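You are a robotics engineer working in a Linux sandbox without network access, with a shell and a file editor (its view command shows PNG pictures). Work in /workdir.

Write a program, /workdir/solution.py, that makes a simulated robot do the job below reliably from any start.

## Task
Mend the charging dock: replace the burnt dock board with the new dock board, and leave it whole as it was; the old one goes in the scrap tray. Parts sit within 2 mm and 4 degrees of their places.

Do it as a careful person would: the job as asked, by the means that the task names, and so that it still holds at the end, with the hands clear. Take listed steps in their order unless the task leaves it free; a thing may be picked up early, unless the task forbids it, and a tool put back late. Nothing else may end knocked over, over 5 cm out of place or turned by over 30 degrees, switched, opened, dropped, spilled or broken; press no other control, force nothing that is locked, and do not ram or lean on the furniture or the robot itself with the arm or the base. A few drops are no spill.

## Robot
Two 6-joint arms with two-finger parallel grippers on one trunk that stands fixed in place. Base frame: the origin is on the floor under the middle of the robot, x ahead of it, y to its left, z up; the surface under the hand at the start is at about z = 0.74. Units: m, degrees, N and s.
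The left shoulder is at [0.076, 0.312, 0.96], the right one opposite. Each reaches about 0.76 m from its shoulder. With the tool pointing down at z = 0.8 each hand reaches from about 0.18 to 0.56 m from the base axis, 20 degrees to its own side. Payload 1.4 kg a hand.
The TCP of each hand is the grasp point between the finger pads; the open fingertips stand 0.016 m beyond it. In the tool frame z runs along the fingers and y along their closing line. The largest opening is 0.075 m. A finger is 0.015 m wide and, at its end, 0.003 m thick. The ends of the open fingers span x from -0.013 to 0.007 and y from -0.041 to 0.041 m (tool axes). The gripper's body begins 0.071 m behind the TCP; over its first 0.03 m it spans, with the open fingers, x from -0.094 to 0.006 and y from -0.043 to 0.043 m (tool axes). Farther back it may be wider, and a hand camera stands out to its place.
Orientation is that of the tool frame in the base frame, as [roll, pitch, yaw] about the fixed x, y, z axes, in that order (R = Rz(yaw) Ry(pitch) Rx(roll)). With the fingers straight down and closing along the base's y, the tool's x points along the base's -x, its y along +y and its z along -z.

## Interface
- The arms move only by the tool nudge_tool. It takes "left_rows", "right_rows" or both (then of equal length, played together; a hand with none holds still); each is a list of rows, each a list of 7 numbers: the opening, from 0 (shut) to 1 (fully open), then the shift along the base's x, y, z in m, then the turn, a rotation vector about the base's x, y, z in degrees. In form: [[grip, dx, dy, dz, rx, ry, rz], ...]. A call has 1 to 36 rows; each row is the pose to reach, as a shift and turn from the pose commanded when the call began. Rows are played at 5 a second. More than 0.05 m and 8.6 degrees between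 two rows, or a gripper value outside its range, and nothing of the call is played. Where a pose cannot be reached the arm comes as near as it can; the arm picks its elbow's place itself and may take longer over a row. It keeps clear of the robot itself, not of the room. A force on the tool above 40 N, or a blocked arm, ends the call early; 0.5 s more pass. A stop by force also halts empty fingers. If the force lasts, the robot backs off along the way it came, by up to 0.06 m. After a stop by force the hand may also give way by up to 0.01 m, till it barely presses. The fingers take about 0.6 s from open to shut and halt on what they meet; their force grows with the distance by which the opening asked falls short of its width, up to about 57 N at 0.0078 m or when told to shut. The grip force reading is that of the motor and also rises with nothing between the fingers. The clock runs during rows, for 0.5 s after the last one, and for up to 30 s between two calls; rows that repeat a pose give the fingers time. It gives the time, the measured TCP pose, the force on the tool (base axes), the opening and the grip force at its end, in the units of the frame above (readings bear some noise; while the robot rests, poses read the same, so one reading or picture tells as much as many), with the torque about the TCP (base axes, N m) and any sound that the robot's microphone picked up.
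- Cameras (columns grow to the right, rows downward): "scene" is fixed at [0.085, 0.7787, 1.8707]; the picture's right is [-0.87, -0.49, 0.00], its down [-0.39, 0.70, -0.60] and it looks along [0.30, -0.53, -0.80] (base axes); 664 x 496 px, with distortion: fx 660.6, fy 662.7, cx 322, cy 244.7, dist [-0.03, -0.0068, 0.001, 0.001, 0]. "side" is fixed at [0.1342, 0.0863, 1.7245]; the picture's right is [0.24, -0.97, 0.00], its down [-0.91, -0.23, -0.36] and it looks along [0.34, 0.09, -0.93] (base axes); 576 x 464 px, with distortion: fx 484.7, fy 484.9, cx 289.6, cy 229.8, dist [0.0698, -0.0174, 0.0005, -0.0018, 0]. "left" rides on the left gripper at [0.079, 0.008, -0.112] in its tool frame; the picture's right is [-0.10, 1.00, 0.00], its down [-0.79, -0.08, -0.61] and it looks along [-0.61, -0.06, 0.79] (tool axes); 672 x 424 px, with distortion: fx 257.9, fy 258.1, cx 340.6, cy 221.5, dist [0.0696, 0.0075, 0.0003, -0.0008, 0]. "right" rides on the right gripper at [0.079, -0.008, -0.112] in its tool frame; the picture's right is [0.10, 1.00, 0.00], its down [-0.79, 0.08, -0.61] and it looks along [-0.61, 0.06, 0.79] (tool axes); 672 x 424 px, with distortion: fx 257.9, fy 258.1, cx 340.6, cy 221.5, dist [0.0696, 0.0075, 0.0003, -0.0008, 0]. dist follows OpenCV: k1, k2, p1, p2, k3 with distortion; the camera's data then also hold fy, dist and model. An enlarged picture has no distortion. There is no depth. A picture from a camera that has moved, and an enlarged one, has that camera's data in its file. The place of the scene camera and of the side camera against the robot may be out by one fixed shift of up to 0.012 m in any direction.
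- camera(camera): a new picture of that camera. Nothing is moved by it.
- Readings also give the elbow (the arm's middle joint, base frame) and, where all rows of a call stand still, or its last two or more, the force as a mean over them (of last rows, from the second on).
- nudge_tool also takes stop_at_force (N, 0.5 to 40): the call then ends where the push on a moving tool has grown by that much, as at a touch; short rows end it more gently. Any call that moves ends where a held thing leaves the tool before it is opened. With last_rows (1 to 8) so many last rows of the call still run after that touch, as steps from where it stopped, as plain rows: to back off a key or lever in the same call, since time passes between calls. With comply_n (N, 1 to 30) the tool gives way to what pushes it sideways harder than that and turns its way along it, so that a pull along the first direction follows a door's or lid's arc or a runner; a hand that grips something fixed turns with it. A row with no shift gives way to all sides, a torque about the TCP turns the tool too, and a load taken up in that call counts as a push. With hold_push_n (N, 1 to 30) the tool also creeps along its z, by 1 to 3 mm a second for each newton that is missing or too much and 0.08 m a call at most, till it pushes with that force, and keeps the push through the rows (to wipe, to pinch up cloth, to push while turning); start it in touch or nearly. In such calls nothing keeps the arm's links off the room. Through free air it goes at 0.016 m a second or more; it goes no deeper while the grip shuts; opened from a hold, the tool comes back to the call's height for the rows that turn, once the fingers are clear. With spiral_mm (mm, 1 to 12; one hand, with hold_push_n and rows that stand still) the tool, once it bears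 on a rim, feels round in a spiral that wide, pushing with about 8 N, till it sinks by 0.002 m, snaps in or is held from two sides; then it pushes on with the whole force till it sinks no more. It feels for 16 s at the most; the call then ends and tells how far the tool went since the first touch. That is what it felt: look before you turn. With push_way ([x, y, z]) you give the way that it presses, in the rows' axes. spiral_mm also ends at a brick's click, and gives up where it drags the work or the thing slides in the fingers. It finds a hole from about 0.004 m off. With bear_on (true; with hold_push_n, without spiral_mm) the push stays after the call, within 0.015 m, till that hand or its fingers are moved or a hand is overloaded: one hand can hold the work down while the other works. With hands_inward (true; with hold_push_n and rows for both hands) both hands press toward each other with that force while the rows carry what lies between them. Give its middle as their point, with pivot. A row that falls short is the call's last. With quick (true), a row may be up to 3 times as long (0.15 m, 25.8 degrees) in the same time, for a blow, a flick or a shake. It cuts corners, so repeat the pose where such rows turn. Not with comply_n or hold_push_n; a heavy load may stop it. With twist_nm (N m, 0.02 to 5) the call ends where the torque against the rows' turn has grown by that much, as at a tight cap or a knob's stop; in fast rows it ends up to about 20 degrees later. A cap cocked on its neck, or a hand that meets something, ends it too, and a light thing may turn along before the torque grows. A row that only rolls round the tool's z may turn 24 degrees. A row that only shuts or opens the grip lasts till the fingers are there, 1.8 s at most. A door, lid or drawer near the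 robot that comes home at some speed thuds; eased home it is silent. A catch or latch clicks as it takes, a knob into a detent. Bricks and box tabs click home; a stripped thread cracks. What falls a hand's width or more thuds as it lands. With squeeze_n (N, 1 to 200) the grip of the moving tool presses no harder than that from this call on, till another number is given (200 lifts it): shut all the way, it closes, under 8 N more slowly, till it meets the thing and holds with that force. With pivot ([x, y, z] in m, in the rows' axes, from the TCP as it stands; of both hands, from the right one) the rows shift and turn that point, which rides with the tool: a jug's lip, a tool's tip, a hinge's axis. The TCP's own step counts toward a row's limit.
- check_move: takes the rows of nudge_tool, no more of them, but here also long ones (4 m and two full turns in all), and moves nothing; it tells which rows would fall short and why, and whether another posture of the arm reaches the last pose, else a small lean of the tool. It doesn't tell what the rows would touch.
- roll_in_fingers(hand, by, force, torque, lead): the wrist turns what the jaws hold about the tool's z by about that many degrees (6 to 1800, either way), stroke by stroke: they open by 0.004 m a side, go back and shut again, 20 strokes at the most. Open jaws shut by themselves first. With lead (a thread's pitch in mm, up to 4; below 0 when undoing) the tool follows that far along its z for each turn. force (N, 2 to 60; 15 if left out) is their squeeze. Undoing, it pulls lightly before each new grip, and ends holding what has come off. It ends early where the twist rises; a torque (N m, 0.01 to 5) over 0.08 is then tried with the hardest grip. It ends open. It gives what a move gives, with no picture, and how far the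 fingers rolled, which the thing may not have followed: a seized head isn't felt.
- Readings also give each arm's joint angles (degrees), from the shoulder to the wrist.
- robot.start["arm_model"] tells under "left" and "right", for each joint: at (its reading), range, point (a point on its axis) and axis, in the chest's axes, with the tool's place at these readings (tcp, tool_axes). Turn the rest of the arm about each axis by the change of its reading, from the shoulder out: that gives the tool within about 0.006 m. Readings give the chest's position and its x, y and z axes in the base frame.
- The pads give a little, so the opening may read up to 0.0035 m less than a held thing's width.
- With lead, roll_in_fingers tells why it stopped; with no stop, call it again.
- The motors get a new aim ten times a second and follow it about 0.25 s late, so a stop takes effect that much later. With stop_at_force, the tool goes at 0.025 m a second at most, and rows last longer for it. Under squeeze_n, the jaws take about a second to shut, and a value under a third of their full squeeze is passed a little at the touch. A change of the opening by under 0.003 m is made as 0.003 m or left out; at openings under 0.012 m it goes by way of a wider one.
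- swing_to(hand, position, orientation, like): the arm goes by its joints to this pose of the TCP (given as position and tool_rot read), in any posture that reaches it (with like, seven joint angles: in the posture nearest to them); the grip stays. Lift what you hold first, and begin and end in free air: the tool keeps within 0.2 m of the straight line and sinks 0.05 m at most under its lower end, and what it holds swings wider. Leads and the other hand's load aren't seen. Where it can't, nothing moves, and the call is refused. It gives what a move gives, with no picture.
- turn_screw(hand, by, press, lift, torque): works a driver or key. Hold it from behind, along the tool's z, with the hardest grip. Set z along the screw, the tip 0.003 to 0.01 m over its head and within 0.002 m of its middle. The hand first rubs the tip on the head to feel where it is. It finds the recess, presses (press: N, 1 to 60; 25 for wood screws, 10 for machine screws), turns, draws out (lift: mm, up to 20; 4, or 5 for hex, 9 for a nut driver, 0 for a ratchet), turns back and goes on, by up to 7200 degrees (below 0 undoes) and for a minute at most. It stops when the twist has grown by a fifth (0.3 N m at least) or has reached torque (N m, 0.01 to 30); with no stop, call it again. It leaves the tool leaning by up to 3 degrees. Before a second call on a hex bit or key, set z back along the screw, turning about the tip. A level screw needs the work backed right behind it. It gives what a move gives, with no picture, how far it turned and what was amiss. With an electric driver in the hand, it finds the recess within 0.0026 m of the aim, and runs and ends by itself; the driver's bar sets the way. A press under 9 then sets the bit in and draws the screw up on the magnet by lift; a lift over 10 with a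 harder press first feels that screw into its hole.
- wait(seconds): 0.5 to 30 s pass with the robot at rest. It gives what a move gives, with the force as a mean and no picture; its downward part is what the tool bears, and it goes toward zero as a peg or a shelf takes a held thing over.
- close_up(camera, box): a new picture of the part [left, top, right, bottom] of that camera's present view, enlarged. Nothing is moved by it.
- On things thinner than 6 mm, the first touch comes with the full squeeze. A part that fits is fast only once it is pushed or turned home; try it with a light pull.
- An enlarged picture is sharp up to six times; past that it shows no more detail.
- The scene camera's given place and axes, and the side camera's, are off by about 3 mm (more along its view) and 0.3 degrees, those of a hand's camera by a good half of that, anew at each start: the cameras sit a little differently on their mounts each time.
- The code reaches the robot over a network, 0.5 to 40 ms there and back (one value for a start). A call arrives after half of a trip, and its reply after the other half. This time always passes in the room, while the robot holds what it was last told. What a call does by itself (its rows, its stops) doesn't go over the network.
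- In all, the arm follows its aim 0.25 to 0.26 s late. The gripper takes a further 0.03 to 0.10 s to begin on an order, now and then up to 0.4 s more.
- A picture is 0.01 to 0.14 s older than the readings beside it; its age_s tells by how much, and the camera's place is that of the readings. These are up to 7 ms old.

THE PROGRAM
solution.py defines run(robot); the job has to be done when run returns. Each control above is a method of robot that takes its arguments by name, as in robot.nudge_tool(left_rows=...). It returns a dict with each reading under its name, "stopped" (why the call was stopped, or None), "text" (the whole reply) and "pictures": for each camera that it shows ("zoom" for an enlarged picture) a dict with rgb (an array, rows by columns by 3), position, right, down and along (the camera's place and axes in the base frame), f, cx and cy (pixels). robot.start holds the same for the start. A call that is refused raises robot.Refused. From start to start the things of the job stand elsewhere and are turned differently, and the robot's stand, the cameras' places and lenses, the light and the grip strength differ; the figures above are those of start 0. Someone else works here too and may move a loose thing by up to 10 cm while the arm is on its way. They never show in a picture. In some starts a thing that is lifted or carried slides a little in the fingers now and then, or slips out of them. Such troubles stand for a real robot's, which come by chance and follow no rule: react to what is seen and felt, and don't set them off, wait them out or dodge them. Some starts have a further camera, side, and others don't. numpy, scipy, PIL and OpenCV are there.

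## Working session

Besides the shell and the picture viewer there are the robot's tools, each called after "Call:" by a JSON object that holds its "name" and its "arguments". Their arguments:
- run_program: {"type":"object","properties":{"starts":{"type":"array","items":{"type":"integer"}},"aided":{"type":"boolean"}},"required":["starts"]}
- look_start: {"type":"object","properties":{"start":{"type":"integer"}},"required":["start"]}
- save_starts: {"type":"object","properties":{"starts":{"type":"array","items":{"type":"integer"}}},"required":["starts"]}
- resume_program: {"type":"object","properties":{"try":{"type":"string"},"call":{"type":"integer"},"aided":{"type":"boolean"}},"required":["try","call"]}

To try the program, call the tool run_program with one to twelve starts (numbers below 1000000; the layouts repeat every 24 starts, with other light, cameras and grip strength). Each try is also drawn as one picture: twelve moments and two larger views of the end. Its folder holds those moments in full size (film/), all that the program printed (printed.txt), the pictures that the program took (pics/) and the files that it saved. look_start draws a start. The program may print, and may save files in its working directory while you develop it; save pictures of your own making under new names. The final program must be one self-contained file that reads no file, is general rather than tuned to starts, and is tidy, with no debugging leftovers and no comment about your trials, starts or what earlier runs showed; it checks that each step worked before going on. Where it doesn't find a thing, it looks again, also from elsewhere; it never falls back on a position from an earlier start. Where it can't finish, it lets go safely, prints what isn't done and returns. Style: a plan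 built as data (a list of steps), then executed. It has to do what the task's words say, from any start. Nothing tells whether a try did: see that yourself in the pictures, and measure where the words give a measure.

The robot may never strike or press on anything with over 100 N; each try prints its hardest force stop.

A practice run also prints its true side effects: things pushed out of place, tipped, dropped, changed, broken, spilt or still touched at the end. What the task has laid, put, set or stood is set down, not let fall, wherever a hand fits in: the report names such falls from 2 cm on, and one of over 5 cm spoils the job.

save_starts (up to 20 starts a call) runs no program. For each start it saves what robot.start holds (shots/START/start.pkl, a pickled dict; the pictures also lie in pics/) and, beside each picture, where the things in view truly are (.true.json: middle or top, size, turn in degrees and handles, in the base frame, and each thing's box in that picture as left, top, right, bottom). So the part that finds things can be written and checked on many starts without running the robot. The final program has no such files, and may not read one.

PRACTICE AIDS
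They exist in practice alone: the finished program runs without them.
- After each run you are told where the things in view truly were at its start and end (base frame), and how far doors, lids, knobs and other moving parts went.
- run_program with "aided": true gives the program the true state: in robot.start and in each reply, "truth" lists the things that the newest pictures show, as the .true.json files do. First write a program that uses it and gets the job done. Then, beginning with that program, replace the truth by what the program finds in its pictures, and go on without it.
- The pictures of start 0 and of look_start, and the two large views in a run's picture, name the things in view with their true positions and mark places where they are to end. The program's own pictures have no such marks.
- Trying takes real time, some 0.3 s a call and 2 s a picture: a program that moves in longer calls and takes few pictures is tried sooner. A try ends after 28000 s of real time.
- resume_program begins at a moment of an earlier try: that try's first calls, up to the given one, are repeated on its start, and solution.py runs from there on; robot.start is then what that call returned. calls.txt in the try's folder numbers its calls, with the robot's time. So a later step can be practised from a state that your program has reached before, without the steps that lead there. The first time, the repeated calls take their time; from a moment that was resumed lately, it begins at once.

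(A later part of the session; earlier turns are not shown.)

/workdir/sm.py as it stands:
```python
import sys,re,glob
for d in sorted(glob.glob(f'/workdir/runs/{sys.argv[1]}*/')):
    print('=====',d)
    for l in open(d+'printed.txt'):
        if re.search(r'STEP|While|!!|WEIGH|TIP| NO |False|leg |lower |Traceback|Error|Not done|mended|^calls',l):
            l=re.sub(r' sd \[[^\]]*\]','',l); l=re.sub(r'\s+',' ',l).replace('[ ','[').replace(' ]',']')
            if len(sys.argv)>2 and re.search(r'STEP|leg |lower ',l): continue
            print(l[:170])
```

```bash
cd /workdir && python3 sm.py 024; grep -n "STEP\|leg \|find\|While" runs/024_start50/printed.txt | cut -c1-200
```

```text
===== /workdir/runs/024_start32/
STEP look over the table c0 t0 
STEP bring the dock within reach of both hands c22 t31 
 leg base left tilt 24 w56 goal 80 (370,-140,0.0 y-165.0 t0.0) t52 
 leg base left tilt 24 w56 goal 80 (370,-140,0.0 y-165.0 t0.0) t71 
 lower c46 base [1.2 1.9 3.8 0.4 0.1 -0.3] F[2.5, -2.1, -1.1] 
STEP pull the cover off c50 t90 
TIP 1.8458439893202705 1.13678089848168 -2.280138654497506 
 !! 91 nudge_tool None ['heard: pop'] 
STEP set the cover aside c97 t165 
 leg cover right tilt 0 w56 goal 206 (260,-30,0.0 y-150.0 t0.0) t171 
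 lower c107 cover [0.6 0.6 0.5 0.2 -0.1 0.1] F[-1.8, -1.0, 4.9] 
STEP set the weight aside c111 t181 
 leg weight right tilt 0 w42 goal 4 (260,-250,0.0 y120.0 t0.0) t183 
 leg weight right tilt 0 w42 goal 4 (260,-250,0.0 y120.0 t0.0) t198 
 lower c131 weight [-0.3 -0. -1.7 0.1 0. -0.1] F[-0.1, 0.1, 3.3] 
STEP put the burnt board in the scrap tray c135 t210 
 leg burnt board right tilt 0 w16 goal 6 (568,-166,4.0 y-3.1 t0.0) t212 
 leg burnt board right tilt 0 w16 goal 6 (568,-166,4.0 y-3.1 t0.0) t231 
 lower c158 burnt board [0.5 1.7 2.8 0.1 -0.2 0.3] F[0.3, 0.1, 5.0] 
STEP seat the new board c162 t250 
 leg new board left tilt 24 w10 goal 0 (374,-136,4.4 y-163.7 t0.0) t253 
 leg new board left tilt 24 w10 goal 0 (374,-136,4.4 y-163.8 t0.0) t275 
 lower c204 new board [0. 1.9 4.9 0.2 -0.1 0.] F[0.2, -0.8, 5.4] 
 lower c227 new board [-0.5 1. 4.5 0.1 0.1 -0.1] F[-1.0, -0.6, 2.9] 
 lower c255 new board [0.1 -0. 0.8 0.2 0.1 -0.] F[-0.4, 0.6, 2.2] 
STEP seat the weight c261 t364 
 leg weight right tilt 0 w42 goal 0 (374,-138,11.4 y-163.8 t0.0) t366 
 !! 277 nudge_tool stopped in row 3 (right hand): the held thing left the tool; the commanded pose is now the measured one [] 
While trying to seat the weight: a move was stopped (stopped in row 3 (right hand): the held thing left the tool; the commanded pose is now the measured one) 
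While trying to seat the weight: the weight has slipped out 
 leg weight right tilt 0 w42 goal 0 (375,-138,11.4 y-163.7 t0.0) t388 
 leg weight right tilt 0 w42 goal 0 (374,-138,11.4 y-163.8 t0.0) t401 
 lower c321 weight [1. 1.5 7.3 0.1 -0.1 -0.2] F[1.0, 0.4, 6.0] 
 lower c335 weight [-0.2 0.1 0. -0. 0.1 0.2] F[-0.5, -0.1, 1.4] 
STEP seat the cover c341 t449 
 leg cover right tilt 0 w56 goal 0 (375,-138,10.2 y-164.0 t0.0) t451 
 leg cover right tilt 0 w56 goal 0 (375,-138,10.2 y-164.0 t0.0) t466 
 see#130 c367 right base NO q0.42 s0.19 c0.42 inn [0.1 0.4 -0.2 0.4 -0.1 0.] (375,-138,0.0 y-163.9 t0.0) err [13.7 4.5 0.2] 1.1 tt0 
 lower c368 cover [-0.8 -0.6 1.8 -0.3 0.1 0.1] F[-0.5, -1.2, 3.5] 
 see#131 c370 right base NO q0.37 s0.07 c0.40 inn [-0.4 0.5 -0.7 0.8 -0. 0.1] (375,-138,0.0 y-163.9 t0.0) err [12.7 3.5 0.2] 1.1 tt0 
 see#132 c374 right base NO q0.36 s0.07 c0.39 inn [-0. -0.2 -0.4 0.3 0. 0.2] (375,-138,0.0 y-163.9 t0.0) err [12.7 3.5 0.2] 1.1 tt0 
STEP press the cover home c374 t490 
 leg cover right tilt 0 w56 goal 0 (375,-137,12.2 y-163.8 t0.4) t492 
 !! 393 nudge_tool None ['heard: snap'] 
 lower c395 cover [-0.8 -1.5 0.2 -0.5 0.1 0.2] F[0.0, -0.6, 3.9] 
STEP put the dock back where it stood c399 t514 
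 leg base left tilt 24 w56 goal 12 (528,34,0.0 y-97.3 t0.0) t516 
 leg base left tilt 24 w56 goal 12 (528,34,0.0 y-97.3 t0.0) t536 
 lower c425 base [-0.4 -0.7 -0.9 -0.1 0.1 0.1] F[-1.2, -1.1, -1.0] 
STEP take the hands clear c429 t551 
The dock is mended, and the burnt board lies in the scrap tray. 
calls 430 pics 148 time 553 cpu 76 
===== /workdir/runs/024_start34/
STEP look over the table c0 t0 
STEP bring the dock within reach of both hands c22 t28 
 leg base left tilt 0 w56 goal 19 (490,130,0.0 y-15.0 t0.0) t44 
 leg base left tilt 0 w56 goal 19 (490,130,0.0 y-15.0 t0.0) t61 
 lower c45 base [0.2 -0.9 0.8 -0.2 -0.1 -0.1] F[-0.5, 0.3, 1.1] 
STEP pull the cover off c49 t75 
TIP -0.38707148785545925 0.7245869197950138 -2.0460414974825607 
 !! 89 nudge_tool None ['heard: pop'] 
STEP set the cover aside c95 t153 
 leg cover left tilt 0 w56 goal 1706 (320,250,0.0 y0.0 t0.0) t160 
 lower c107 cover [-0.8 -0. -2.1 0. -0. 0.] F[-0.3, 0.1, 7.9] 
STEP set the weight aside c111 t172 
 leg weight left tilt 0 w42 goal 1016 (340,-50,0.0 y0.0 t0.0) t174 
 leg weight left tilt 0 w42 goal 1016 (340,-50,0.0 y0.0 t0.0) t190 
 lower c132 weight [0.2 -0.8 1.4 0.1 0.1 0.1] F[-1.1, 1.1, -0.3] 
STEP put the burnt board in the scrap tray c136 t200 
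 leg burnt board left tilt 0 w16 goal None (420,30,0.0 y-30.0 t0.0) t204 
 leg burnt board left tilt 0 w16 goal None (420,30,0.0 y-30.0 t0.0) t221 
 lower c156 burnt board [-0.8 0.7 0.4 0.1 -0.2 0.1] F[-0.1, 1.3, 2.7] 
 leg burnt board right tilt 0 w10 goal 15 (521,-164,4.0 y-47.9 t0.1) t234 
 leg burnt board right tilt 0 w10 goal 15 (521,-164,4.0 y-47.9 t0.1) t256 
 lower c182 burnt board [0.2 1.2 -1.6 -0. 0.1 -0.2] F[-0.4, 0.5, -0.1] 
STEP seat the new board c186 t270 
 leg new board left tilt -12 w16 goal 0 (485,123,4.4 y-16.0 t0.0) t272 
 leg new board left tilt -12 w16 goal 0 (485,124,4.4 y-15.8 t0.0) t291 
 lower c217 new board [0.6 -0.7 2.1 -0. -0.2 -0.] F[-1.2, 0.7, 1.5] 
STEP seat the weight c223 t310 
 leg weight left tilt 0 w42 goal 0 (484,124,11.4 y-15.4 t0.0) t312 
 leg weight left tilt 0 w42 goal 0 (484,123,11.4 y-15.4 t0.0) t326 
 lower c256 weight [-1.9 -0.4 13.9 0. 0.2 -0.1] F[-0.4, 0.1, 4.1] 
 lower c283 weight [0.9 0. -0. -0.1 -0.3 0.1] F[2.5, -1.0, 0.3] 
STEP seat the cover c289 t385 
 leg cover left tilt 0 w56 goal 0 (484,124,10.2 y-15.1 t0.0) t387 
 leg cover left tilt 0 w56 goal 0 (484,124,10.2 y-15.5 t0.0) t400 
 lower c325 cover [-0.1 -0. 1.2 -0.1 -0.1 0.1] F[0.0, -0.5, 1.4] 
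STEP press the cover home c331 t428 
 leg cover left tilt 0 w56 goal 0 (484,123,12.5 y-15.4 t0.7) t430 
 !! 349 nudge_tool None ['heard: snap'] 
 lower c351 cover [0.7 -0.2 0.2 -0.4 -0.1 -0.] F[-0.8, 1.0, 3.9] 
STEP put the dock back where it stood c355 t452 
 leg base left tilt 0 w56 goal 12 (450,127,0.0 y-92.5 t0.0) t454 
 leg base left tilt 0 w56 goal 12 (450,127,0.0 y-92.5 t0.0) t472 
 lower c376 base [-1.1 -0.6 0.9 0. -0. -0.1] F[-2.5, 1.8, -0.6] 
STEP take the hands clear c380 t489 
The dock is mended, and the burnt board lies in the scrap tray. 
calls 381 pics 137 time 491 cpu 66 
===== /workdir/runs/024_start38/
STEP look over the table c0 t0 
STEP bring the dock within reach of both hands c22 t30 
 leg base right tilt 16 w56 goal 55 (460,-50,0.0 y-150.0 t0.0) t49 
 leg base right tilt 16 w56 goal 74 (460,-80,0.0 y-150.0 t0.0) t67 
 lower c47 base [-1.2 -0.4 -0.4 0.1 0.4 0.1] F[-0.6, 0.2, -0.9] 
STEP pull the cover off c51 t82 
TIP 0.3300562548062191 1.7703563035533203 -2.8797986856401514 
 !! 90 nudge_tool None ['heard: pop'] 
STEP set the cover aside c97 t159 
 leg cover right tilt 0 w56 goal 374 (280,-170,0.0 y-150.0 t0.0) t166 
 lower c108 cover [0.7 -0.3 -1.4 -0. 0. -0.1] F[0.4, 0.2, 3.6] 
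STEP set the weight aside c112 t177 
 leg weight right tilt 0 w42 goal 23 (360,-250,0.0 y-150.0 t0.0) t179 
 leg weight right tilt 0 w42 goal 27 (360,-250,0.0 y-150.0 t0.0) t193 
 lower c133 weight [0.8 -0.1 -2.6 0. 0. -0.1] F[-1.3, 0.4, 5.3] 
STEP put the burnt board in the scrap tray c137 t206 
 leg burnt board right tilt 0 w16 goal 18 (530,-215,4.0 y177.1 t0.1) t209 
 leg burnt board right tilt 0 w16 goal 18 (530,-215,4.0 y177.1 t0.1) t225 
 lower c159 burnt board [-0.7 -0. 2.9 -0.1 0. 0.1] F[0.1, 0.2, 2.7] 
STEP seat the new board c163 t236 
 leg new board left tilt 16 w16 goal None (440,30,0.0 y30.0 t0.0) t238 
 leg new board left tilt 16 w16 goal None (440,30,0.0 y30.0 t0.0) t259 
 lower c187 new board [-0. 0.2 3.1 -0.1 0. -0.2] F[-0.1, 0.9, 4.1] 
 leg new board right tilt 0 w16 goal 0 (459,-78,4.4 y-149.3 t0.0) t273 
 leg new board right tilt 0 w16 goal 0 (459,-78,4.4 y-149.3 t0.0) t290 
 lower c230 new board [-0.5 -0.8 0.6 0.1 0.2 0.1] F[-1.6, 0.4, 1.3] 
STEP seat the weight c236 t324 
 leg weight right tilt 0 w42 goal 0 (459,-79,11.4 y-149.4 t0.0) t326 
 leg weight right tilt 0 w42 goal 0 (460,-78,11.4 y-149.3 t0.0) t339 
 lower c266 weight [-0.8 0.1 -0.6 -0. 0.4 0.1] F[0.9, -1.1, 1.2] 
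STEP seat the cover c272 t367 
 leg cover right tilt 0 w56 goal 0 (459,-79,10.2 y-149.5 t0.0) t369 
 leg cover right tilt 0 w56 goal 0 (459,-79,10.2 y-149.5 t0.0) t382 
 lower c299 cover [-0.5 -0.1 1.5 -0.2 0.1 0.] F[0.0, -0.5, 3.8] 
 see#111 c301 right base NO q0.40 s0.07 c0.40 inn [0.1 0.9 -0.2 0.4 0. 0.] (459,-79,0.0 y-149.5 t0.0) err [8.9 4.4 0.2] 0.5 tt0 
STEP press the cover home c305 t406 
 leg cover right tilt 0 w56 goal 0 (459,-78,12.5 y-149.5 t0.3) t407 
 !! 323 nudge_tool None ['heard: snap'] 
 lower c325 cover [-0.8 -0.6 0.5 -0.5 0.1 -0.] F[-0.2, 0.3, 2.6] 
STEP put the dock back where it stood c329 t430 
 leg base right tilt 16 w56 goal 7 (497,-42,0.0 y-91.0 t0.0) t431 
 leg base right tilt 16 w56 goal 7 (497,-42,0.0 y-91.0 t0.0) t448 
 lower c351 base [-0.1 -0. 2. 0.1 0.1 0.1] F[1.7, 0.4, -0.6] 
STEP take the hands clear c355 t463 
The dock is mended, and the burnt board lies in the scrap tray. 
calls 356 pics 128 time 465 cpu 59 
===== /workdir/runs/024_start39/
STEP look over the table c0 t0 
STEP bring the dock within reach of both hands c22 t32 
 leg base left tilt 8 w56 goal 26 (460,70,0.0 y-30.0 t0.0) t52 
 leg base left tilt 8 w56 goal 26 (460,70,0.0 y-30.0 t0.0) t71 
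 lower c48 base [-0.8 -0.4 0.4 -0.1 -0.1 0.1] F[-2.0, -0.1, -1.2] 
STEP pull the cover off c52 t86 
TIP -0.4510675931419924 1.6199236027531692 -3.069839747986934 
 !! 98 nudge_tool None ['heard: pop'] 
STEP set the cover aside c104 t176 
 leg cover left tilt 0 w56 goal 1575 (300,230,0.0 y-30.0 t0.0) t184 
 lower c116 cover [1.9 0.9 2.2 0.1 -0.4 -0.1] F[1.4, 0.5, 4.8] 
STEP set the weight aside c120 t195 
 leg weight left tilt 0 w42 goal 785 (280,-90,0.0 y-30.0 t0.0) t198 
 leg weight left tilt 0 w42 goal 785 (280,-90,0.0 y-30.0 t0.0) t215 
 lower c145 weight [-0.3 -0.3 1.9 -0.2 0.3 -0.2] F[0.6, 1.3, 0.1] 
STEP put the burnt board in the scrap tray c150 t228 
 leg burnt board right tilt -12 w10 goal 1 (515,-218,4.0 y102.2 t0.0) t232 
 leg burnt board right tilt -12 w10 goal 1 (515,-218,4.0 y102.2 t0.0) t259 
 !! 174 nudge_tool stopped in row 19 (right hand): the held thing left the tool; the commanded pose is now the measured one [] 
While trying to put the burnt board in the scrap tray: a move was stopped (stopped in row 19 (right hand): the held thing left the tool; the commanded pose is now the mea
While trying to put the burnt board in the scrap tray: the burnt board has slipped out 
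 leg burnt board right tilt 8 w16 goal 14 (515,-218,4.0 y-62.8 t0.0) t276 
 leg burnt board right tilt 8 w16 goal 17 (515,-218,4.0 y-17.8 t0.0) t292 
 lower c205 burnt board [-2. -0.7 6.2 -0.3 0.3 -0.2] F[-1.3, -0.4, 5.9] 
STEP seat the new board c209 t306 
 leg new board left tilt 0 w16 goal 0 (459,72,4.4 y-29.2 t0.0) t308 
 leg new board left tilt 0 w16 goal 0 (459,71,4.4 y-29.5 t0.0) t326 
 lower c248 new board [3.2 -0.7 3.4 0.1 -0.8 -0.] F[-1.2, 1.2, 3.6] 
 lower c268 new board [0.2 0.4 0.7 -0.1 -0.1 -0.1] F[-0.9, 0.3, 2.7] 
STEP seat the weight c274 t380 
 leg weight left tilt 0 w42 goal 0 (458,71,11.4 y-30.1 t0.0) t382 
 leg weight left tilt 0 w42 goal 0 (458,71,11.4 y-30.0 t0.0) t397 
 lower c308 weight [0.2 -0.4 -1.1 0. 0.1 -0.] F[0.8, 0.4, 1.1] 
STEP seat the cover c314 t424 
 leg cover left tilt 0 w56 goal 0 (458,71,10.2 y-29.6 t0.0) t426 
 leg cover left tilt 0 w56 goal 0 (457,72,10.2 y-29.7 t0.0) t438 
 see#116 c343 left base NO q0.40 s0.18 c0.41 inn [0.1 -0.4 0.2 0.1 0. 0.1] (457,72,-0.0 y-29.6 t0.0) err [-10.8 3.6 0.1] 0.4 tt0 
 lower c344 cover [-0.8 -0.3 0.8 -0.1 0. -0.1] F[0.4, 0.6, 1.3] 
 see#117 c346 left base NO q0.40 s0.07 c0.40 inn [-1.8 0.8 -0.9 0.2 0.3 0.2] (457,72,-0.0 y-29.6 t0.0) err [-9.8 3.6 0.1] 0.4 tt0 
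 see#118 c350 left base NO q0.41 s0.08 c0.40 inn [-1.7 0.3 -0.9 0.2 0.2 0.2] (457,72,-0.0 y-29.6 t0.0) err [-9.8 3.6 0.1] 0.4 tt0 
STEP press the cover home c350 t464 
 leg cover left tilt 0 w56 goal 0 (456,72,11.8 y-29.5 t0.6) t466 
 !! 372 nudge_tool None ['heard: snap'] 
 lower c374 cover [-0.4 -0.7 -1.1 -0.4 0.1 0.] F[1.4, 0.8, 3.9] 
STEP put the dock back where it stood c378 t497 
 leg base left tilt 8 w56 goal 12 (457,57,0.0 y-88.2 t0.0) t499 
 leg base left tilt 8 w56 goal 12 (457,57,0.0 y-88.2 t0.0) t514 
 lower c399 base [1.8 2.7 1.5 0.6 -0.4 0.] F[1.1, -1.1, 2.2] 
STEP take the hands clear c403 t528 
The dock is mended, and the burnt board lies in the scrap tray. 
calls 404 pics 134 time 529 cpu 69 
===== /workdir/runs/024_start40/
STEP look over the table c0 t0 
STEP bring the dock within reach of both hands c22 t29 
 leg base right tilt 16 w56 goal 5 (460,-80,0.0 y-150.0 t0.0) t42 
 leg base right tilt 16 w56 goal 5 (460,-80,0.0 y-150.0 t0.0) t62 
 lower c49 base [0.5 -0.5 -1.2 -0. -0. 0.1] F[0.1, 0.2, -1.4] 
STEP pull the cover off c53 t75 
TIP 0.03487835711054373 1.7833818714794152 -3.085735579033806 
 !! 95 nudge_tool None ['heard: pop'] 
STEP set the cover aside c101 t151 
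 leg cover right tilt 0 w56 goal 357 (280,-170,0.0 y-150.0 t0.0) t157 
 lower c112 cover [-1. -0.5 -0.8 -0.1 0. -0.] F[-0.4, -0.4, 2.9] 
STEP set the weight aside c116 t168 
 leg weight right tilt 0 w42 goal 762 (300,130,0.0 y180.0 t0.0) t171 
 leg weight right tilt 0 w42 goal 871 (280,150,0.0 y150.0 t0.0) t187 
 lower c139 weight [-1.1 0. 4.7 0.1 -0.3 0.] F[0.3, 0.3, 1.4] 
STEP put the burnt board in the scrap tray c143 t199 
 leg burnt board right tilt 0 w16 goal 14 (519,-264,4.0 y-63.0 t0.0) t201 
 leg burnt board right tilt 0 w16 goal 19 (519,-264,4.0 y12.0 t0.0) t219 
 lower c166 burnt board [2.5 0.6 3.6 -0.1 -0.7 0.1] F[0.4, -0.5, 4.7] 
STEP seat the new board c170 t240 
 leg new board left tilt 24 w10 goal None (440,70,0.0 y-30.0 t0.0) t243 
 leg new board left tilt 24 w10 goal None (420,50,0.0 y-60.0 t0.0) t263 
 lower c194 new board [-1.1 -0.7 2.2 -0.1 0.2 -0.] F[-2.8, 1.4, 5.3] 
 leg new board right tilt 0 w10 goal 0 (457,-73,4.4 y-149.3 t0.0) t276 
 leg new board right tilt 0 w10 goal 0 (456,-73,4.4 y-149.3 t0.0) t293 
 lower c240 new board [-0.1 -0.2 0.9 0.1 -0.1 0.2] F[-0.6, -0.6, 3.3] 
STEP seat the weight c246 t327 
 leg weight right tilt 0 w42 goal 0 (456,-73,11.4 y-149.4 t0.0) t329 
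 leg weight right tilt 0 w42 goal 0 (456,-73,11.4 y-149.3 t0.0) t344 
 lower c287 weight [-0.8 -0.5 -0.3 0.1 -0. 0.] F[-1.3, -0.1, -0.4] 
STEP seat the cover c293 t380 
 leg cover right tilt 0 w56 goal 0 (456,-73,10.2 y-149.4 t0.0) t382 
 leg cover right tilt 0 w56 goal 0 (456,-73,10.2 y-149.2 t0.0) t396 
 see#112 c317 right base NO q0.40 s0.20 c0.43 inn [-0.2 0.1 -0.3 0.6 0. 0.1] (456,-73,-0.0 y-149.2 t0.0) err [-0.9 7.2 0.1] 0.8 tt0 
 see#113 c322 right base NO q0.40 s0.18 c0.42 inn [0.5 0.3 0.2 0.1 0. 0.1] (456,-73,-0.0 y-149.2 t0.0) err [-0.9 7.2 0.1] 0.8 tt0 
 lower c323 cover [-0.1 -0.2 1.7 0.2 0.3 -0.1] F[0.1, -0.8, 2.6] 
 see#114 c325 right base NO q0.37 s0.07 c0.40 inn [-1.1 1.2 -1.1 0.6 0.1 -0.] (456,-73,-0.0 y-149.2 t0.0) err [-0.9 6.2 0.1] 0.8 tt0 
 see#115 c329 right base NO q0.33 s0.07 c0.41 inn [0.8 0.2 -0.5 0.2 -0.1 0.] (456,-73,-0.0 y-149.2 t0.0) err [-0.9 6.2 0.1] 0.8 tt0 
STEP press the cover home c329 t420 
 leg cover right tilt 0 w56 goal 0 (456,-73,12.1 y-149.3 t0.5) t422 
 !! 348 nudge_tool None ['heard: snap'] 
 lower c350 cover [-0.3 -2. 0.1 -0.5 -0. 0.1] F[0.5, 0.6, 3.6] 
STEP put the dock back where it stood c354 t446 
 leg base right tilt 16 w56 goal 10 (442,39,0.0 y-103.1 t0.0) t448 
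 leg base right tilt 16 w56 goal 10 (442,39,0.0 y-103.1 t0.0) t467 
 lower c377 base [-1.3 0.7 2.7 0.2 0.2 0.2] F[0.4, 0.2, -0.3] 
STEP take the hands clear c381 t482 
The dock is mended, and the burnt board lies in the scrap tray. 
calls 382 pics 131 time 485 cpu 62 
===== /workdir/runs/024_start50/
STEP look over the table c0 t0 
STEP bring the dock within reach of both hands c22 t32 
 leg base left tilt 16 w56 goal 61 (430,-20,0.0 y-150.0 t0.0) t55 
 leg base left tilt 16 w56 goal 61 (430,-20,0.0 y-150.0 t0.0) t73 
 lower c45 base [-1.3 0.4 1.5 0. 0.1 0.] F[-1.7, 1.7, -1.0] 
STEP pull the cover off c49 t90 
TIP 0.22062888265485855 1.326075396928526 -2.7421629591423202 
 !! 91 nudge_tool None ['heard: pop'] 
STEP set the cover aside c97 t171 
 !! 102 nudge_tool stopped in row 3 (right hand): the held thing left the tool; the commanded pose is now the measured one [] 
While trying to set the cover aside: a move was stopped (stopped in row 3 (right hand): the held thing left the tool; the commanded pose is now the measured one) 
STEP set the weight aside c106 t182 
 leg weight right tilt 0 w42 goal 503 (280,-150,0.0 y-150.0 t0.0) t185 
 leg weight right tilt 0 w42 goal 415 (300,-170,0.0 y-150.0 t0.0) t203 
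 lower c129 weight [0. 0.7 2.1 0.1 -0.1 0.1] F[-0.4, 1.2, 4.2] 
STEP put the burnt board in the scrap tray c133 t216 
While trying to put the burnt board in the scrap tray: no hand can get at the burnt board 
While trying to put the burnt board in the scrap tray: no hand can get at the burnt board 
While trying to put the burnt board in the scrap tray: no hand can get at the burnt board 
While trying to put the burnt board in the scrap tray: no hand can get at the burnt board 
While trying to put the burnt board in the scrap tray: no hand can get at the burnt board 
While trying to put the burnt board in the scrap tray: no hand can get at the burnt board 
Not done: put the burnt board in the scrap tray; seat the new board; seat the weight; seat the cover; press the cover home; put the dock back where it stood; take the han
calls 147 pics 64 time 231 cpu 33 
1:STEP look over the table c0 t0
3:  find leaflet True in ['side', 'scene']
5:  find tray True in ['side', 'scene']
7:  find rest True in ['side', 'scene']
9:  find stamp True in ['side', 'scene']
11:  find base True in ['side', 'scene']
13:  find new board True in ['side', 'scene']
24:STEP bring the dock within reach of both hands c22 t32
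25:  leg base left tilt 16 w56 goal 61 (430,-20,0.0 y-150.0 t0.0) t55
40:  leg base left tilt 16 w56 goal 61 (430,-20,0.0 y-150.0 t0.0) t73
49:STEP pull the cover off c49 t90
92:STEP set the cover aside c97 t171
96:While trying to set the cover aside: a move was stopped (stopped in row 3 (right hand): the held thing left the tool; the commanded pose is now the measured one)
100:STEP set the weight aside c106 t182
101:  leg weight right tilt 0 w42 goal 503 (280,-150,0.0 y-150.0 t0.0) t185
116:  leg weight right tilt 0 w42 goal 415 (300,-170,0.0 y-150.0 t0.0) t203
125:STEP put the burnt board in the scrap tray c133 t216
126:While trying to put the burnt board in the scrap tray: no hand can get at the burnt board
128:While trying to put the burnt board in the scrap tray: no hand can get at the burnt board
129:While trying to put the burnt board in the scrap tray: no hand can get at the burnt board
130:While trying to put the burnt board in the scrap tray: no hand can get at the burnt board
131:While trying to put the burnt board in the scrap tray: no hand can get at the burnt board
132:While trying to put the burnt board in the scrap tray: no hand can get at the burnt board
```

View /workdir/runs/024_start50/film.png

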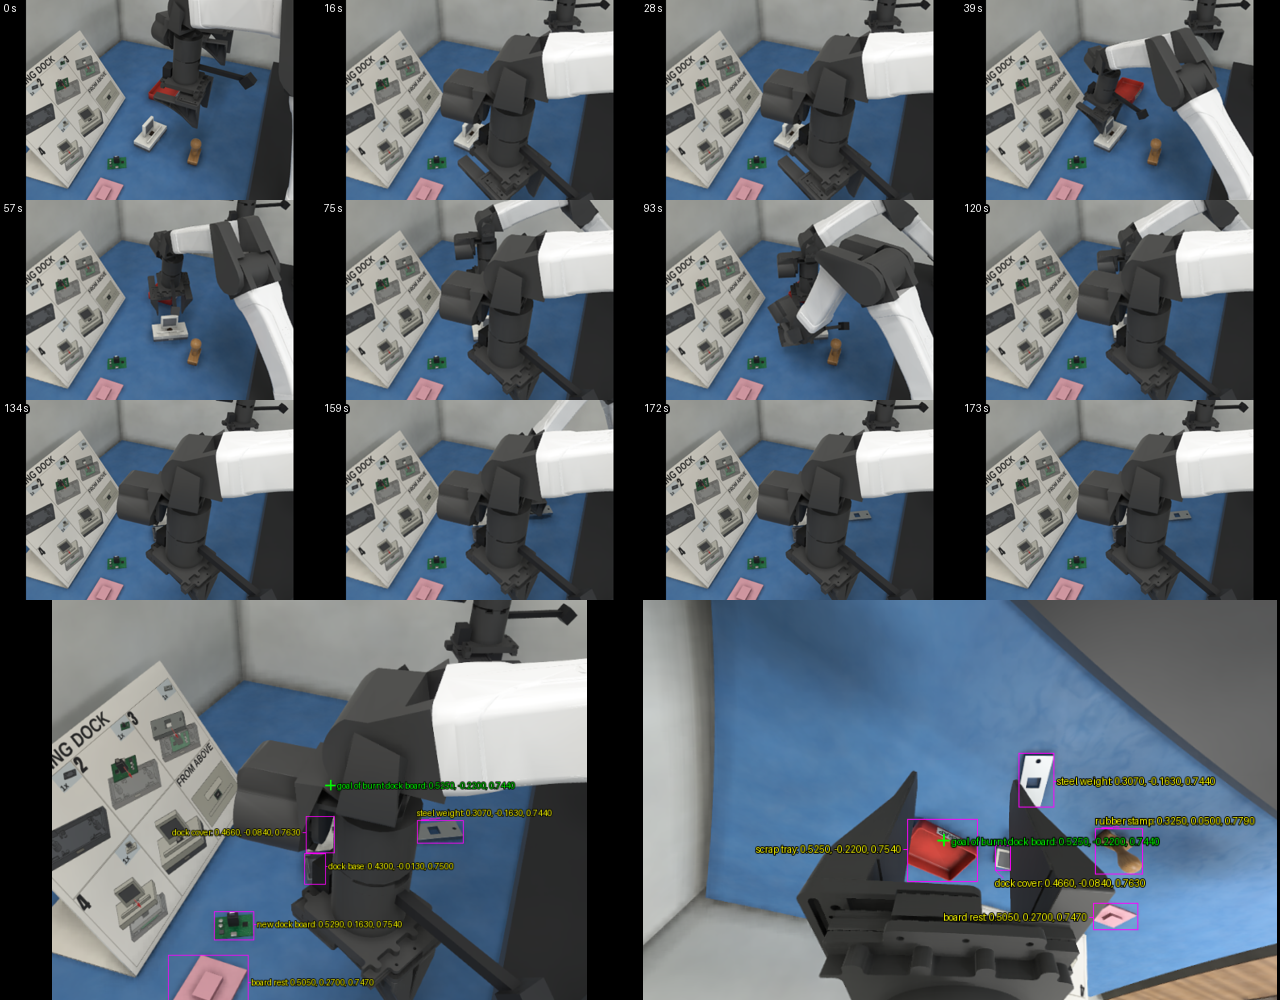

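```bash
cd /workdir && cat src/p5*
```

```text
# ---------------------------------------------------------------- choosing grips, places and routes

RISE = 38 * MM
TIPS = cuboid((-4.5, 7), (0,), (16,)) * MM
BEAM = np.array([(-0.08, -0.45, TABLE), (0.165, 0.45, 0.86)])
BENCH = ((0.2, 0.8), (-0.45, 0.55))
Grip = namedtuple('Grip', 'hand pose width opening squeeze tilt cost')
Pull = namedtuple('Pull', 'grip helper path cost')

# Where a thing is held (mm): y of the pads, height of the tips, closing direction (degrees), width, opening; and a cost.
TOWER = [(-4, 9, 90, 16, 32, 0), (-4, 9, 0, 10, 26, 0)]
BACK_REST = [(9.4, 36, 90, 55.6, 75, 0), (9.4, 41, 0, 10.2, 28, 2)]
TILTS = (-12, 0, 8, 16, 24, 32, 39, 45)
HOLDS = {'new board': (TOWER, TILTS, 35), 'burnt board': (TOWER, TILTS, 35), 'cover': (BACK_REST, TILTS, 200),
         'weight': ([(0, 1.8, 0, 42, 60, 0)], TILTS[:4], 200)}


@lru_cache(None)
def grips(name):
    """All the ways to hold a thing. The whole dock is held by its cover."""
    if name == 'base':
        return [grip._replace(pose=shift(z=SEATS['cover']) @ grip.pose, cost=grip.cost + 0.003 * grip.tilt ** 2) for grip in grips('cover')]
    holds, tilts, squeeze = HOLDS[name]
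    found = []
    for hand, (y, height, way, width, opening, cost), flip, tilt in itertools.product(HANDS, holds, (0, 180), tilts):
        R = turn(Z, (way + flip) * DEG) @ DOWN @ turn(Y, -tilt * DEG)
        p = (np.array([0, y, 0]) - R @ (1, 0, 10)) * MM
        p[2] = height * MM - (TIPS @ R[2]).min()
        found.append(Grip(hand, pose(R, p), width * MM, opening * MM, squeeze, tilt, cost + 0.04 * abs(tilt)))
    return found


@lru_cache(None)
def pulls():
    """Ways, in the dock's frame, for one hand to hold the cover while the other bears on the plug.

    The helper's shut fingers lean in from the front and wedge between the plug's top and the cover's back rest.
    """
    approach = np.array([(0, -60, 24), (0, -25, 13), (0, -9, 8), (0, -1, 5), (0, 0, 0)]) * MM
    found = []
    for grip in grips('base'):
        if grip.tilt > 8 or grip.pose[1, 0] > -0.5:
            continue
        helper = HANDS[grip.hand == 'left']
        holder = cKDTree(apply(grip.pose, hand_cloud(grip.hand, 55)))
        for lean, cant, yaw, flip in itertools.product((36, 42, 48), (-18, -9, 0, 9, 18), (-10, 0, 10), (0, 180)):
            R = turn(Z, yaw * DEG) @ turn(Y, cant * DEG) @ turn(X, lean * DEG) @ turn(Z, flip * DEG) @ DOWN
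            end = cuboid((-4.5, 7), (-3, 3), (16,)) @ R.T
            edge = end[np.argsort(end @ R[:, 1] * R[2, 1])[:2]].mean(0)
            path = pose(R, np.array([-edge[0], 3.5 - end[:, 1].max(), 31.7 + 0.06 * abs(cant) + 0.07 * abs(yaw) - edge[2]]) * MM + approach)
            gap = holder.query(apply(path[2:], hand_cloud(helper, 0)))[0].min()
            if gap > 6 * MM:
                cost = grip.cost + 0.25 * max(0, 14 - gap / MM) + 0.04 * (lean - 36) + 0.03 * abs(cant) + 0.07 * abs(yaw)
                found.append(Pull(grip, helper, path, cost))
    return found


def cheapest(estimates, exact, most=150):
    """The option of least exact cost, as (cost, index, detail); an estimate never exceeds the exact cost."""
    best = (np.inf, None, None)
    for i in np.argsort(estimates)[:most]:
        if estimates[i] >= best[0]:
            break
        costs = exact(i)
        if costs.min() < best[0]:
            best = (costs.min(), i, costs.argmin())
    return best


def cramped(room):
    """The cost of coming within so many degrees of a joint's limit."""
    return np.where(room > 4, 0.1 * np.maximum(20 - room, 0), np.inf)


def crowded(gap):
    return np.where(gap > 0, 0.2 * np.maximum(30 - gap / MM, 0) + 2 * np.maximum(7 - gap / MM, 0), np.inf)


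def apart(one, other):
    """For two bodies, or stacks of them, the least distance between the arm of either and the whole of the other."""
    gaps = []
    for (P, radii), (Q, sizes) in ((one, other), (other, one)):
        gaps.append((norm(P[..., radii > 0, None, :] - Q[..., None, ::2, :]) - radii[radii > 0, None] - sizes[::2]).min((-1, -2)))
    return np.minimum(*gaps)


def remoteness(poses, T):
    return 7 * norm(poses[:, :3, 3] - T[:3, 3]) + 0.6 * np.abs(wrap(heading(poses) - heading(T)))


def refined(arm, keys, step, most_turn=5 * DEG):
    """Joint angles through these key ones, in small steps."""
    T = arm.forward(keys)
    moves = between(T[:-1], T[1:])
    need = np.max([norm(moves[:, :3]) / step, norm(moves[:, 3:]) / most_turn, np.abs(np.diff(keys, axis=0)).max(1) / most_turn], 0)
    marks = np.r_[0, np.cumsum(need + 1e-6)]
    at = np.linspace(0, marks[-1], math.ceil(marks[-1]) + 1)
    return np.stack([np.interp(at, marks, joint) for joint in keys.T], 1)


class Planner:
    CELL = 0.005

    def __init__(self, world):
        self.world = world
        self.cells = np.stack(np.meshgrid(*(np.arange(low, high, self.CELL) for low, high in BENCH), [TABLE], indexing='ij'), -1)[:, :, 0]
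        self.foreign = np.zeros(self.cells.shape[:2], bool)

    def room(self, hand, T):
        arm = self.world.arms[hand]
        q, room = arm.solve(T)
        return np.minimum(room, arm.room(q - self.world.value[hand]))

    def aim(self, hand, T, forces):
        """The joint angles that the arm is told, for its tool to press upward with these forces at a pose."""
        q = self.posture(hand, T)
        return q - self.world.value[hand] + self.world.arms[hand].give(q, forces[:, None] * Z)

    def posture(self, hand, T):
        """True joint angles for a pose, kept within the limits."""
        arm = self.world.arms[hand]
        low, high = arm.limits.T + self.world.value[hand]
        return np.clip(arm.solve(T)[0], low + 2 * DEG, high - 2 * DEG)

    def body(self, hand, q=None, opening=None):
        """Points and radii of a hand and its arm: as it stands with its load, or empty with these joints and opening."""
        world, load = self.world, []
        q = world.joints[hand] + world.value[hand] if q is None else q
        if opening is None:
            opening = world.opening[hand]
            load = [apply(inv(world.at(hand)) @ world.at(name), model(name).cloud) for name in world.within(hand)]
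        cloud = np.vstack([hand_cloud(hand, 5 * round(opening / MM / 5))] + load)
        centres, radii = world.arms[hand].balls(q)
        P = np.concatenate([apply(world.arms[hand].forward(q), cloud), centres[..., 5:, :]], -2)
        return P, np.r_[np.zeros(len(cloud)), radii[5:]]

    def gaps(self, body, skip=(), other=None, floor=20 * MM):
        """For each posture of a body, its least distance from the things, the room and another body."""
        P, radii = body
        gap = np.minimum(P[..., 2] - TABLE + floor, norm(np.maximum(np.maximum(BEAM[0] - P, P - BEAM[1]), 0)))
        for name in self.world.things():
            if name not in skip:
                gap = np.minimum(gap, model(name).distance(apply(inv(self.world.at(name)), P), 0.04 + 0.04 * (name == 'leaflet')))
        if other:
            Q, sizes = other
            gap = np.minimum(gap, cKDTree(Q[sizes == 0]).query(P, distance_upper_bound=0.08)[0])
            for centre, size in zip(Q[sizes > 0], sizes[sizes > 0]):
                gap = np.minimum(gap, norm(P - centre) - size + 10 * MM)
        return (gap - radii).min(-1)

    def route(self, hand, goal):
        """True joint angles along a free way to a pose: up, across and down, and low if a thing is carried."""
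        world, arm = self.world, self.world.arms[hand]
        start, end = world.joints[hand] + world.value[hand], self.posture(hand, goal)
        A, M, B = arm.forward(np.array([start, (start + end) / 2, end]))
        across, load = unit(np.cross(Z, B[:3, 3] - A[:3, 3])), world.within(hand)
        options = []
        for level, side in itertools.product((0, 0.07, 0.09, 0.11, 0.13, 0.16, 0.2, 0.25), np.arange(-4, 5) * 0.045):
            a, b = (shift(z=max(TABLE + level - T[2, 3], 0)) @ T for T in (A, B))
            vias = np.array([a, pose(M[:3, :3], (a[:3, 3] + b[:3, 3]) / 2 + side * across), b])
            length = norm(np.diff([T[:3, 3] for T in (A, *vias, B)], axis=0)).sum()
            options.append((length + 3 * level * bool(load), vias))
        other, best = self.body(HANDS[hand == 'left']), (np.inf, None, None)
        for cost, vias in sorted(options, key=lambda option: option[0]):
            if cost < best[0]:
                path = refined(arm, np.vstack([start, self.posture(hand, vias), end]), 0.02)
                gap = self.gaps(self.body(hand, path), load, other, 5 * MM)
                way = np.r_[0, np.cumsum(norm(np.diff(arm.forward(path)[:, :3, 3], axis=0)))]
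                need = np.minimum(25 * MM, np.minimum(gap[0] + 0.3 * way, gap[-1] + 0.3 * (way[-1] - way)))
                lack = max((need - gap).max() - 2 * MM, 0)
                best = min(best, (cost + 80 * lack, lack, path), key=lambda option: option[0])
        if best[1] > 14 * MM:
            raise Mishap(f'the {hand} hand has no free way')
        return best[2][1:]

    def reach_costs(self, ways, poses):
        """What it costs the arms to hold a thing at each pose in each way, and a little above."""
        costs = np.zeros((len(poses), len(ways)))
        for i, grip in enumerate(ways):
            T = poses @ grip.pose
            costs[:, i] = cramped(np.minimum(self.room(grip.hand, T), self.room(grip.hand, shift(z=RISE) @ T)))
        return costs

    def with_crowding(self, costs, ways, place, skip):
        """Add to the ways' costs what it costs to get the hand in among the other things."""
        costs = costs.copy()
        for i in np.flatnonzero(np.isfinite(costs)):
            hand = ways[i].hand
            costs[i] += crowded(self.gaps(self.body(hand, self.posture(hand, place @ ways[i].pose), ways[i].opening), skip))
        return costs

    def free_spots(self, name, area=((0.26, 0.6), (-0.25, 0.5)), yaws=np.arange(12) * math.pi / 6, step=0.02):
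        """Poses on the table where the thing has room, and what each costs for being near other things."""
        def cell(P):
            index = ((P[..., :2] - self.cells[0, 0, :2]) / self.CELL).round().astype(int)
            return tuple(np.moveaxis(np.clip(index, 0, np.array(self.foreign.shape) - 1), -1, 0))

        world, taken = self.world, self.foreign.astype(np.uint8)
        for other in set(world.things()) - set(world.within(name)):
            outline = np.stack(cell(apply(world.at(other), model(other).corners))[::-1], 1)
            cv2.fillConvexPoly(taken, cv2.convexHull(outline.astype(np.int32)), 1)
        distance = cv2.distanceTransform(1 - taken, cv2.DIST_L2, 5) * self.CELL
        x, y, yaw = (a.ravel() for a in np.meshgrid(*(np.arange(low, high, step) for low, high in area), yaws))
        poses = flat(x, y, yaw)
        gap = distance[cell(apply(poses, sparse(model(name).cloud * (1, 1, 0), 0.015)))].min(1)
        return poses[gap > 0.02], 70 * np.maximum(0.08 - gap[gap > 0.02], 0)

    def leg(self, name, goals, prices, seat=None):
        """How to move a thing towards the best goal: a grip, and that goal's index or else a place on the way."""
        world = self.world
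        here, ways, own = world.at(name), list(grips(name)), world.within(name)
        skip_here, skip_there = (own + world.within('base') * (parent == 'base') for parent in (world.parent[name], seat))
        if world.parent[name] in HANDS:
            hand = world.parent[name]
            nearest = min((g for g in ways if g.hand == hand), key=lambda g: norm(between(g.pose, inv(world.value[name]))))
            ways.append(nearest._replace(pose=inv(world.value[name])))
            first = np.r_[np.full(len(ways) - 1, np.inf), 0]
        else:
            first = self.with_crowding(self.reach_costs(ways, here[None])[0], ways, here, skip_here)
        if not np.isfinite(first).any():
            raise Mishap(f'no hand can get at the {name}')
        own_cost, tilt = np.array([(grip.cost, grip.tilt) for grip in ways]).T
        strain = 0.012 * tilt ** 2
        first += own_cost + strain * (world.parent[name] == 'base')
        last = self.reach_costs(ways, goals) + prices[:, None] + strain * (seat == 'base')
        direct, goal, way = cheapest((first + last).min(1), lambda i: self.with_crowding(first + last[i], ways, goals[i], skip_there))
        relay = 5.0
        if direct < first.min() + last.min() + relay:
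            return ways[way], goal, goals[goal]
        last = own_cost + np.min([self.with_crowding(last[i], ways, goals[i], skip_there) for i in np.argsort(last.min(1))[:12]], 0)
        spots, fees = self.free_spots(name)
        target = goals[np.argmin(prices), :3, 3]
        fees = 0.5 * fees + 3 * (norm(spots[:, :3, 3] - here[:3, 3]) + 2 * norm(spots[:, :3, 3] - target))
        between_costs, far = self.reach_costs(ways, spots), 40.0

        def by_way_of(i):
            costs = self.with_crowding(between_costs[i] + np.where(np.isfinite(np.minimum(first, last)), 0, np.inf), ways, spots[i], own)
            return first + costs + fees[i] + min((costs + last).min(), far)

        estimates = (first + between_costs).min(1) + fees + np.minimum((between_costs + last).min(1), far)
        total, spot, first_way = cheapest(estimates, by_way_of, 80)
        if direct <= total + relay and goal is not None:
            return ways[way], goal, goals[goal]
        if spot is None:
            raise Mishap(f'there is no place to take the {name} to')
        return ways[first_way], None, spots[spot]

    def pull_estimates(self, docks):
        """What each way to pull the cover costs the arms at each pose of the dock."""
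        ways, held = pulls(), {}
        costs = np.zeros((len(docks), len(ways)))
        for i, way in enumerate(ways):
            key = way.grip.hand, way.grip.tilt
            if key not in held:
                held[key] = self.reach_costs([way.grip], docks)[:, 0]
            costs[:, i] = way.cost + held[key] + cramped(self.room(way.helper, docks[:, None] @ way.path[::2]).min(1) - 3)
        return costs

    def best_pull(self, dock, estimates, most=12):
        """The cost and the way of the best pull at a pose of the dock."""
        def exact(i):
            way, skip = pulls()[i], self.world.within('base')
            hand, grip, path = way.grip.hand, dock @ way.grip.pose, dock @ way.path[::2]
            holder = self.body(hand, self.posture(hand, grip), way.grip.opening)
            helper = self.body(way.helper, self.posture(way.helper, path), 0.0)
            among = crowded(self.gaps(holder, skip)) + crowded(self.gaps(helper, skip).min()) + crowded(apart(holder, helper).min())
            aims = self.aim(hand, grip, np.array([0, 9, 18])), self.aim(way.helper, path[-1], np.array([-2, -11, -20]))
            close = apart(self.body(hand, aims[0], way.grip.opening), self.body(way.helper, aims[1], 0.0)).min()
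            weak = self.world.arms[hand].room(aims[0][-1]), self.world.arms[way.helper].room(aims[1][-1])
            return np.array([estimates[i] + among + 0.4 * max(32 - close / MM, 0) + 0.3 * np.maximum(6 - np.array(weak), 0).sum()])

        cost, i, _ = cheapest(estimates, exact, most)
        return cost, None if i is None else pulls()[i]

    def work_places(self):
        """Poses of the dock where the cover can be pulled and each part seated, with their costs; the present one first."""
        here = self.world.at('base')
        docks, prices = self.free_spots('base', ((0.34, 0.5), (-0.2, 0.3)), np.radians(np.arange(-180, 1, 15)), 0.03)
        docks = np.concatenate([here[None], docks])
        prices = np.r_[0, 0.5 * prices] + remoteness(docks, here)
        for part in ('new board', 'weight', 'cover'):
            strain = [grip.cost + 0.012 * grip.tilt ** 2 for grip in grips(part)]
            prices += (self.reach_costs(grips(part), docks @ shift(z=SEATS[part])) + strain).min(1)
        estimates = self.pull_estimates(docks)
        order = np.r_[0, 1 + np.argsort((prices + estimates.min(1))[1:])]
        keep, costs = [], []
        for i in order[:250]:
            if len(keep) < 25 or min(costs) > prices[i] + estimates[i].min():
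                keep.append(i)
                costs.append(prices[i] + self.best_pull(docks[i], estimates[i], 6)[0])
        return docks[keep], np.array(costs)
```

```bash
cd /workdir && sed -n 88,128p runs/024_start50/printed.txt | cut -c1-260; grep -n "" runs/024_start50/calls.txt | sed -n 95,110p | cut -c1-200; ls runs/024_start50 | head -80
```

```text
  settle c94 left (420,-4,55.7 y-150.7 t err [ 0.  -0.1 -0.4] 0.1 F[-0.3, -0.7, -0.4] e[-0.  -0.1 -0.   0.1  0.  -0.1]
  settle c95 left (412,10,61.5 y-151.0 t err [-0.2 -0.4  0.4] 0.3 F[0.5, 0.0, 0.4] e[-0.1  0.1  0.3 -0.6 -0.1  0.3]
  settle c96 left (394,40,72.7 y-151.0 t err [-1.2 -0.5  0.6] 0.2 F[-0.3, 0.1, 0.4] e[-0.1  0.2 -0.3  0.2  0.1 -0. ]
  travel c97 left (251,330,229.4 y155.2 t179.8) err [ 0.6 -0.2 -0.6]
STEP set the cover aside c97 t171
  settle c100 right (431,-33,77.8 y119.4 t err [ 0.2 -0.1 -1.6] 0.1 F[0.0, 0.0, -0.7] e[ 0.  -0.3  0.1  0.1  0.   0. ]
  settle c101 right (431,-33,91.5 y119.4 t err [ 0.3 -0.2  0.1] 0.0 F[-0.3, -0.1, -1.0] e[ 0.  -0.   0.1 -0.1  0.   0. ]
   !! 102 nudge_tool stopped in row 3 (right hand): the held thing left the tool; the commanded pose is now the measured one []
While trying to set the cover aside: a move was stopped (stopped in row 3 (right hand): the held thing left the tool; the commanded pose is now the measured one)
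  fingers c104 right (0.075,) -> 74.8 0.2N
  see#43 c105 right cover ok q0.56 s0.72 c0.68 inn [ 0.8  0.9 -7.1  3.9  0.4  0.2] sd [11.  10.2  4.7 10.  10.  14. ] (427,-22,-5.0 y-150.3 t3.8) err [-39.8  63.6   2.8] -2.3 tt106 [ -1.    0.3 -15.2   3.7   0.6   0.4]
  travel c106 right (249,-331,226.8 y-155.0 t179.9) err [-0.5 -1.  -3.2]
STEP set the weight aside c106 t182
  leg weight right tilt 0 w42 goal 503 (280,-150,0.0 y-150.0 t0.0) t185
  fingers c109 right (0.06,) -> 59.8 0.0N
  travel c110 right (427,-22,85.5 y-150.7 t179.8) err [-0.6 -0.4 -1.7]
  see#46 c111 right base ok q0.67 s0.81 c0.85 inn [ 0.  -2.1  1.3 -0.7  0.2  0.4] sd [10.   7.2  4.6  1.3  1.8  2.1] (426,-23,0.0 y-150.6 t0.0) err [-4.  -8.6  0.2] -0.6 tt0 
  settle c113 right (427,-22,67.3 y-150.6 t err [-0.3 -0.2  0.1] 0.3 F[-1.1, -1.7, -0.9] e[ 0.   0.   0.2 -0.3 -0.2 -0.1]
  see#47 c114 right weight ok q0.82 s0.74 c0.83 inn [-0.1 -0.6  0.5  0.2  0.2  0.1] sd [1.8 1.4 1.  0.5 0.5 1.1] (426,-23,11.4 y-150.5 t0.1) err [-4.2 -8.5  0.4] -0.5 tt0 [ 0.  -0.2  0.   0.   0.   0.1]
  settle c115 right (427,-22,46.8 y-150.6 t err [ 0.3  0.4 -0.4] 0.2 F[0.7, 0.2, 0.5] e[ 0.  -0.3  0.5 -0.3 -0.2 -0.1]
  see#48 c116 right weight ok q0.79 s0.74 c0.83 inn [-0.4 -0.  -0.2  0.2  0.1 -0.1] sd [1.6 1.2 1.  0.5 0.4 0.4] (426,-23,11.4 y-150.5 t0.1) err [-4.3 -8.5  0.4] -0.5 tt0 [ 0.  -0.2  0.   0.1  0.1  0. ]
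  settle c117 right (427,-22,29.8 y-150.6 t err [0.3 0.4 0.6] 0.2 F[0.6, 0.3, 0.9] e[ 0.  -0.3  0.8 -0.6 -0.1 -0.1]
  see#49 c118 right weight ok q0.79 s0.74 c0.82 inn [ 0.2 -0.2  0.   0.1  0.1 -0. ] sd [1.4 1.  0.9 0.4 0.4 0.3] (426,-23,11.4 y-150.5 t0.1) err [-4.4 -8.6  0.4] -0.5 tt0 [ 0.1 -0.2  0.   0.1  0.1  0. ]
  fingers c119 right (0.0, 200) -> 41.7 58.1N
  settle c121 right (427,-22,37.4 y-150.5 t err [1.5 0.6 2. ] 0.4 F[0.9, 0.6, -1.7] e[0.  0.2 0.1 0.1 0.  0.2]
  settle c122 right (425,-22,46.8 y-150.4 t err [-0.6  0.2 -0.6] 0.2 F[0.0, -0.6, -2.5] e[-0.   0.2 -0.5  0.4  0.   0.1]
  settle c124 right (428,-22,64.7 y-150.9 t err [ 1.8 -0.1  1.3] 0.3 F[-0.2, -0.3, -1.6] e[ 0.  -0.3  0.8 -0.4  0.  -0. ]
  see#50 c125 right weight ok q0.69 s0.81 c0.66 inn [-0.3 -0.2 -0.1 -0.1  0.3  0. ] sd [2.1 2.  1.8 2.3 2.3 2.4] (428,-22,50.7 y-150.8 t0.5) err [ -2.4 -10.4   0.7] -0.8 tt0 [-1.7  0.7 39.3 -0.1  0.5 -0.2]
  leg weight right tilt 0 w42 goal 415 (300,-170,0.0 y-150.0 t0.0) t203
  travel c126 right (299,-170,39.1 y-150.4 t179.3) err [-1.1  0.1  0.1]
  see#51 c127 right weight ok q0.71 s0.79 c0.67 inn [-0.1 -0.  -0.1  0.1  0.1 -0. ] sd [2.  2.  2.  2.6 2.5 2.5] (299,-170,25.0 y-150.3 t0.2) err [-7.1 -6.8  0. ] -1.3 tt0 
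  settle c128 right (300,-170,19.7 y-150.2 t err [-0.2  0.2 -0.4] 0.3 F[-0.9, -0.2, -2.1] e[-0.1 -0.2  0.1 -0.1 -0.1 -0.3]
  lower c129 weight [ 0.   0.7  2.1  0.1 -0.1  0.1] F[-0.4, 1.2, 4.2]
  bear c130 right 0 F[-1.5, 1.1, 1.3] [ 299.8 -170.8  756.7] w41.7
  fingers c131 right (0.06,) -> 59.6 0.0N
  settle c132 right (300,-170,55.1 y-150.0 t err [-0.1 -0.5  0.2] 0.4 F[0.2, -0.1, -0.1] e[ 0.  -0.2  0.3 -0.5  0.  -0. ]
  see#52 c133 right weight ok q0.78 s1.00 c0.88 inn [-0.6  0.3 -1.   0.5  0.1  0. ] sd [2.9 1.8 1.7 1.  1.1 1.6] (300,-170,0.0 y-149.9 t0.0) err [-7.2 -6.8  0. ] -0.9 tt0 
STEP put the burnt board in the scrap tray c133 t216
While trying to put the burnt board in the scrap tray: no hand can get at the burnt board
  travel c137 right (249,-330,229.3 y-154.6 t179.7) err [-0.6 -0.2 -0.7]
While trying to put the burnt board in the scrap tray: no hand can get at the burnt board
95:95 114.1 s nudge_tool
96:96 115.7 s nudge_tool
97:97 120.3 s nudge_tool
98:98 120.3 s camera
99:99 120.4 s camera
100:100 122.0 s nudge_tool
101:101 123.1 s nudge_tool
102:102 124.6 s nudge_tool
103:103 126.6 s nudge_tool
104:104 128.1 s nudge_tool
105:105 128.1 s close_up
106:106 134.2 s nudge_tool
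107:107 134.3 s camera
108:108 134.3 s camera
109:109 137.4 s nudge_tool
110:110 141.5 s nudge_tool
calls.txt
f003_leaflet.jpg
f004_tray.jpg
f005_rest.jpg
f006_stamp.jpg
f007_base.jpg
f008_newboard.jpg
f021_base.jpg
f022_base.jpg
f023_base.jpg
f024_base.jpg
f025_base.jpg
f026_base.jpg
f027_base.jpg
f030_base.jpg
f031_base.jpg
f032_cover.jpg
f033_cover.jpg
f034_cover.jpg
f035_base.jpg
f036_base.jpg
f037_base.jpg
f038_base.jpg
f039_base.jpg
f040_base.jpg
f043_cover.jpg
f046_base.jpg
f047_weight.jpg
f048_weight.jpg
f049_weight.jpg
f050_weight.jpg
f051_weight.jpg
f052_weight.jpg
film
film.png
fits.pkl
pics
printed.txt
solution.py
```

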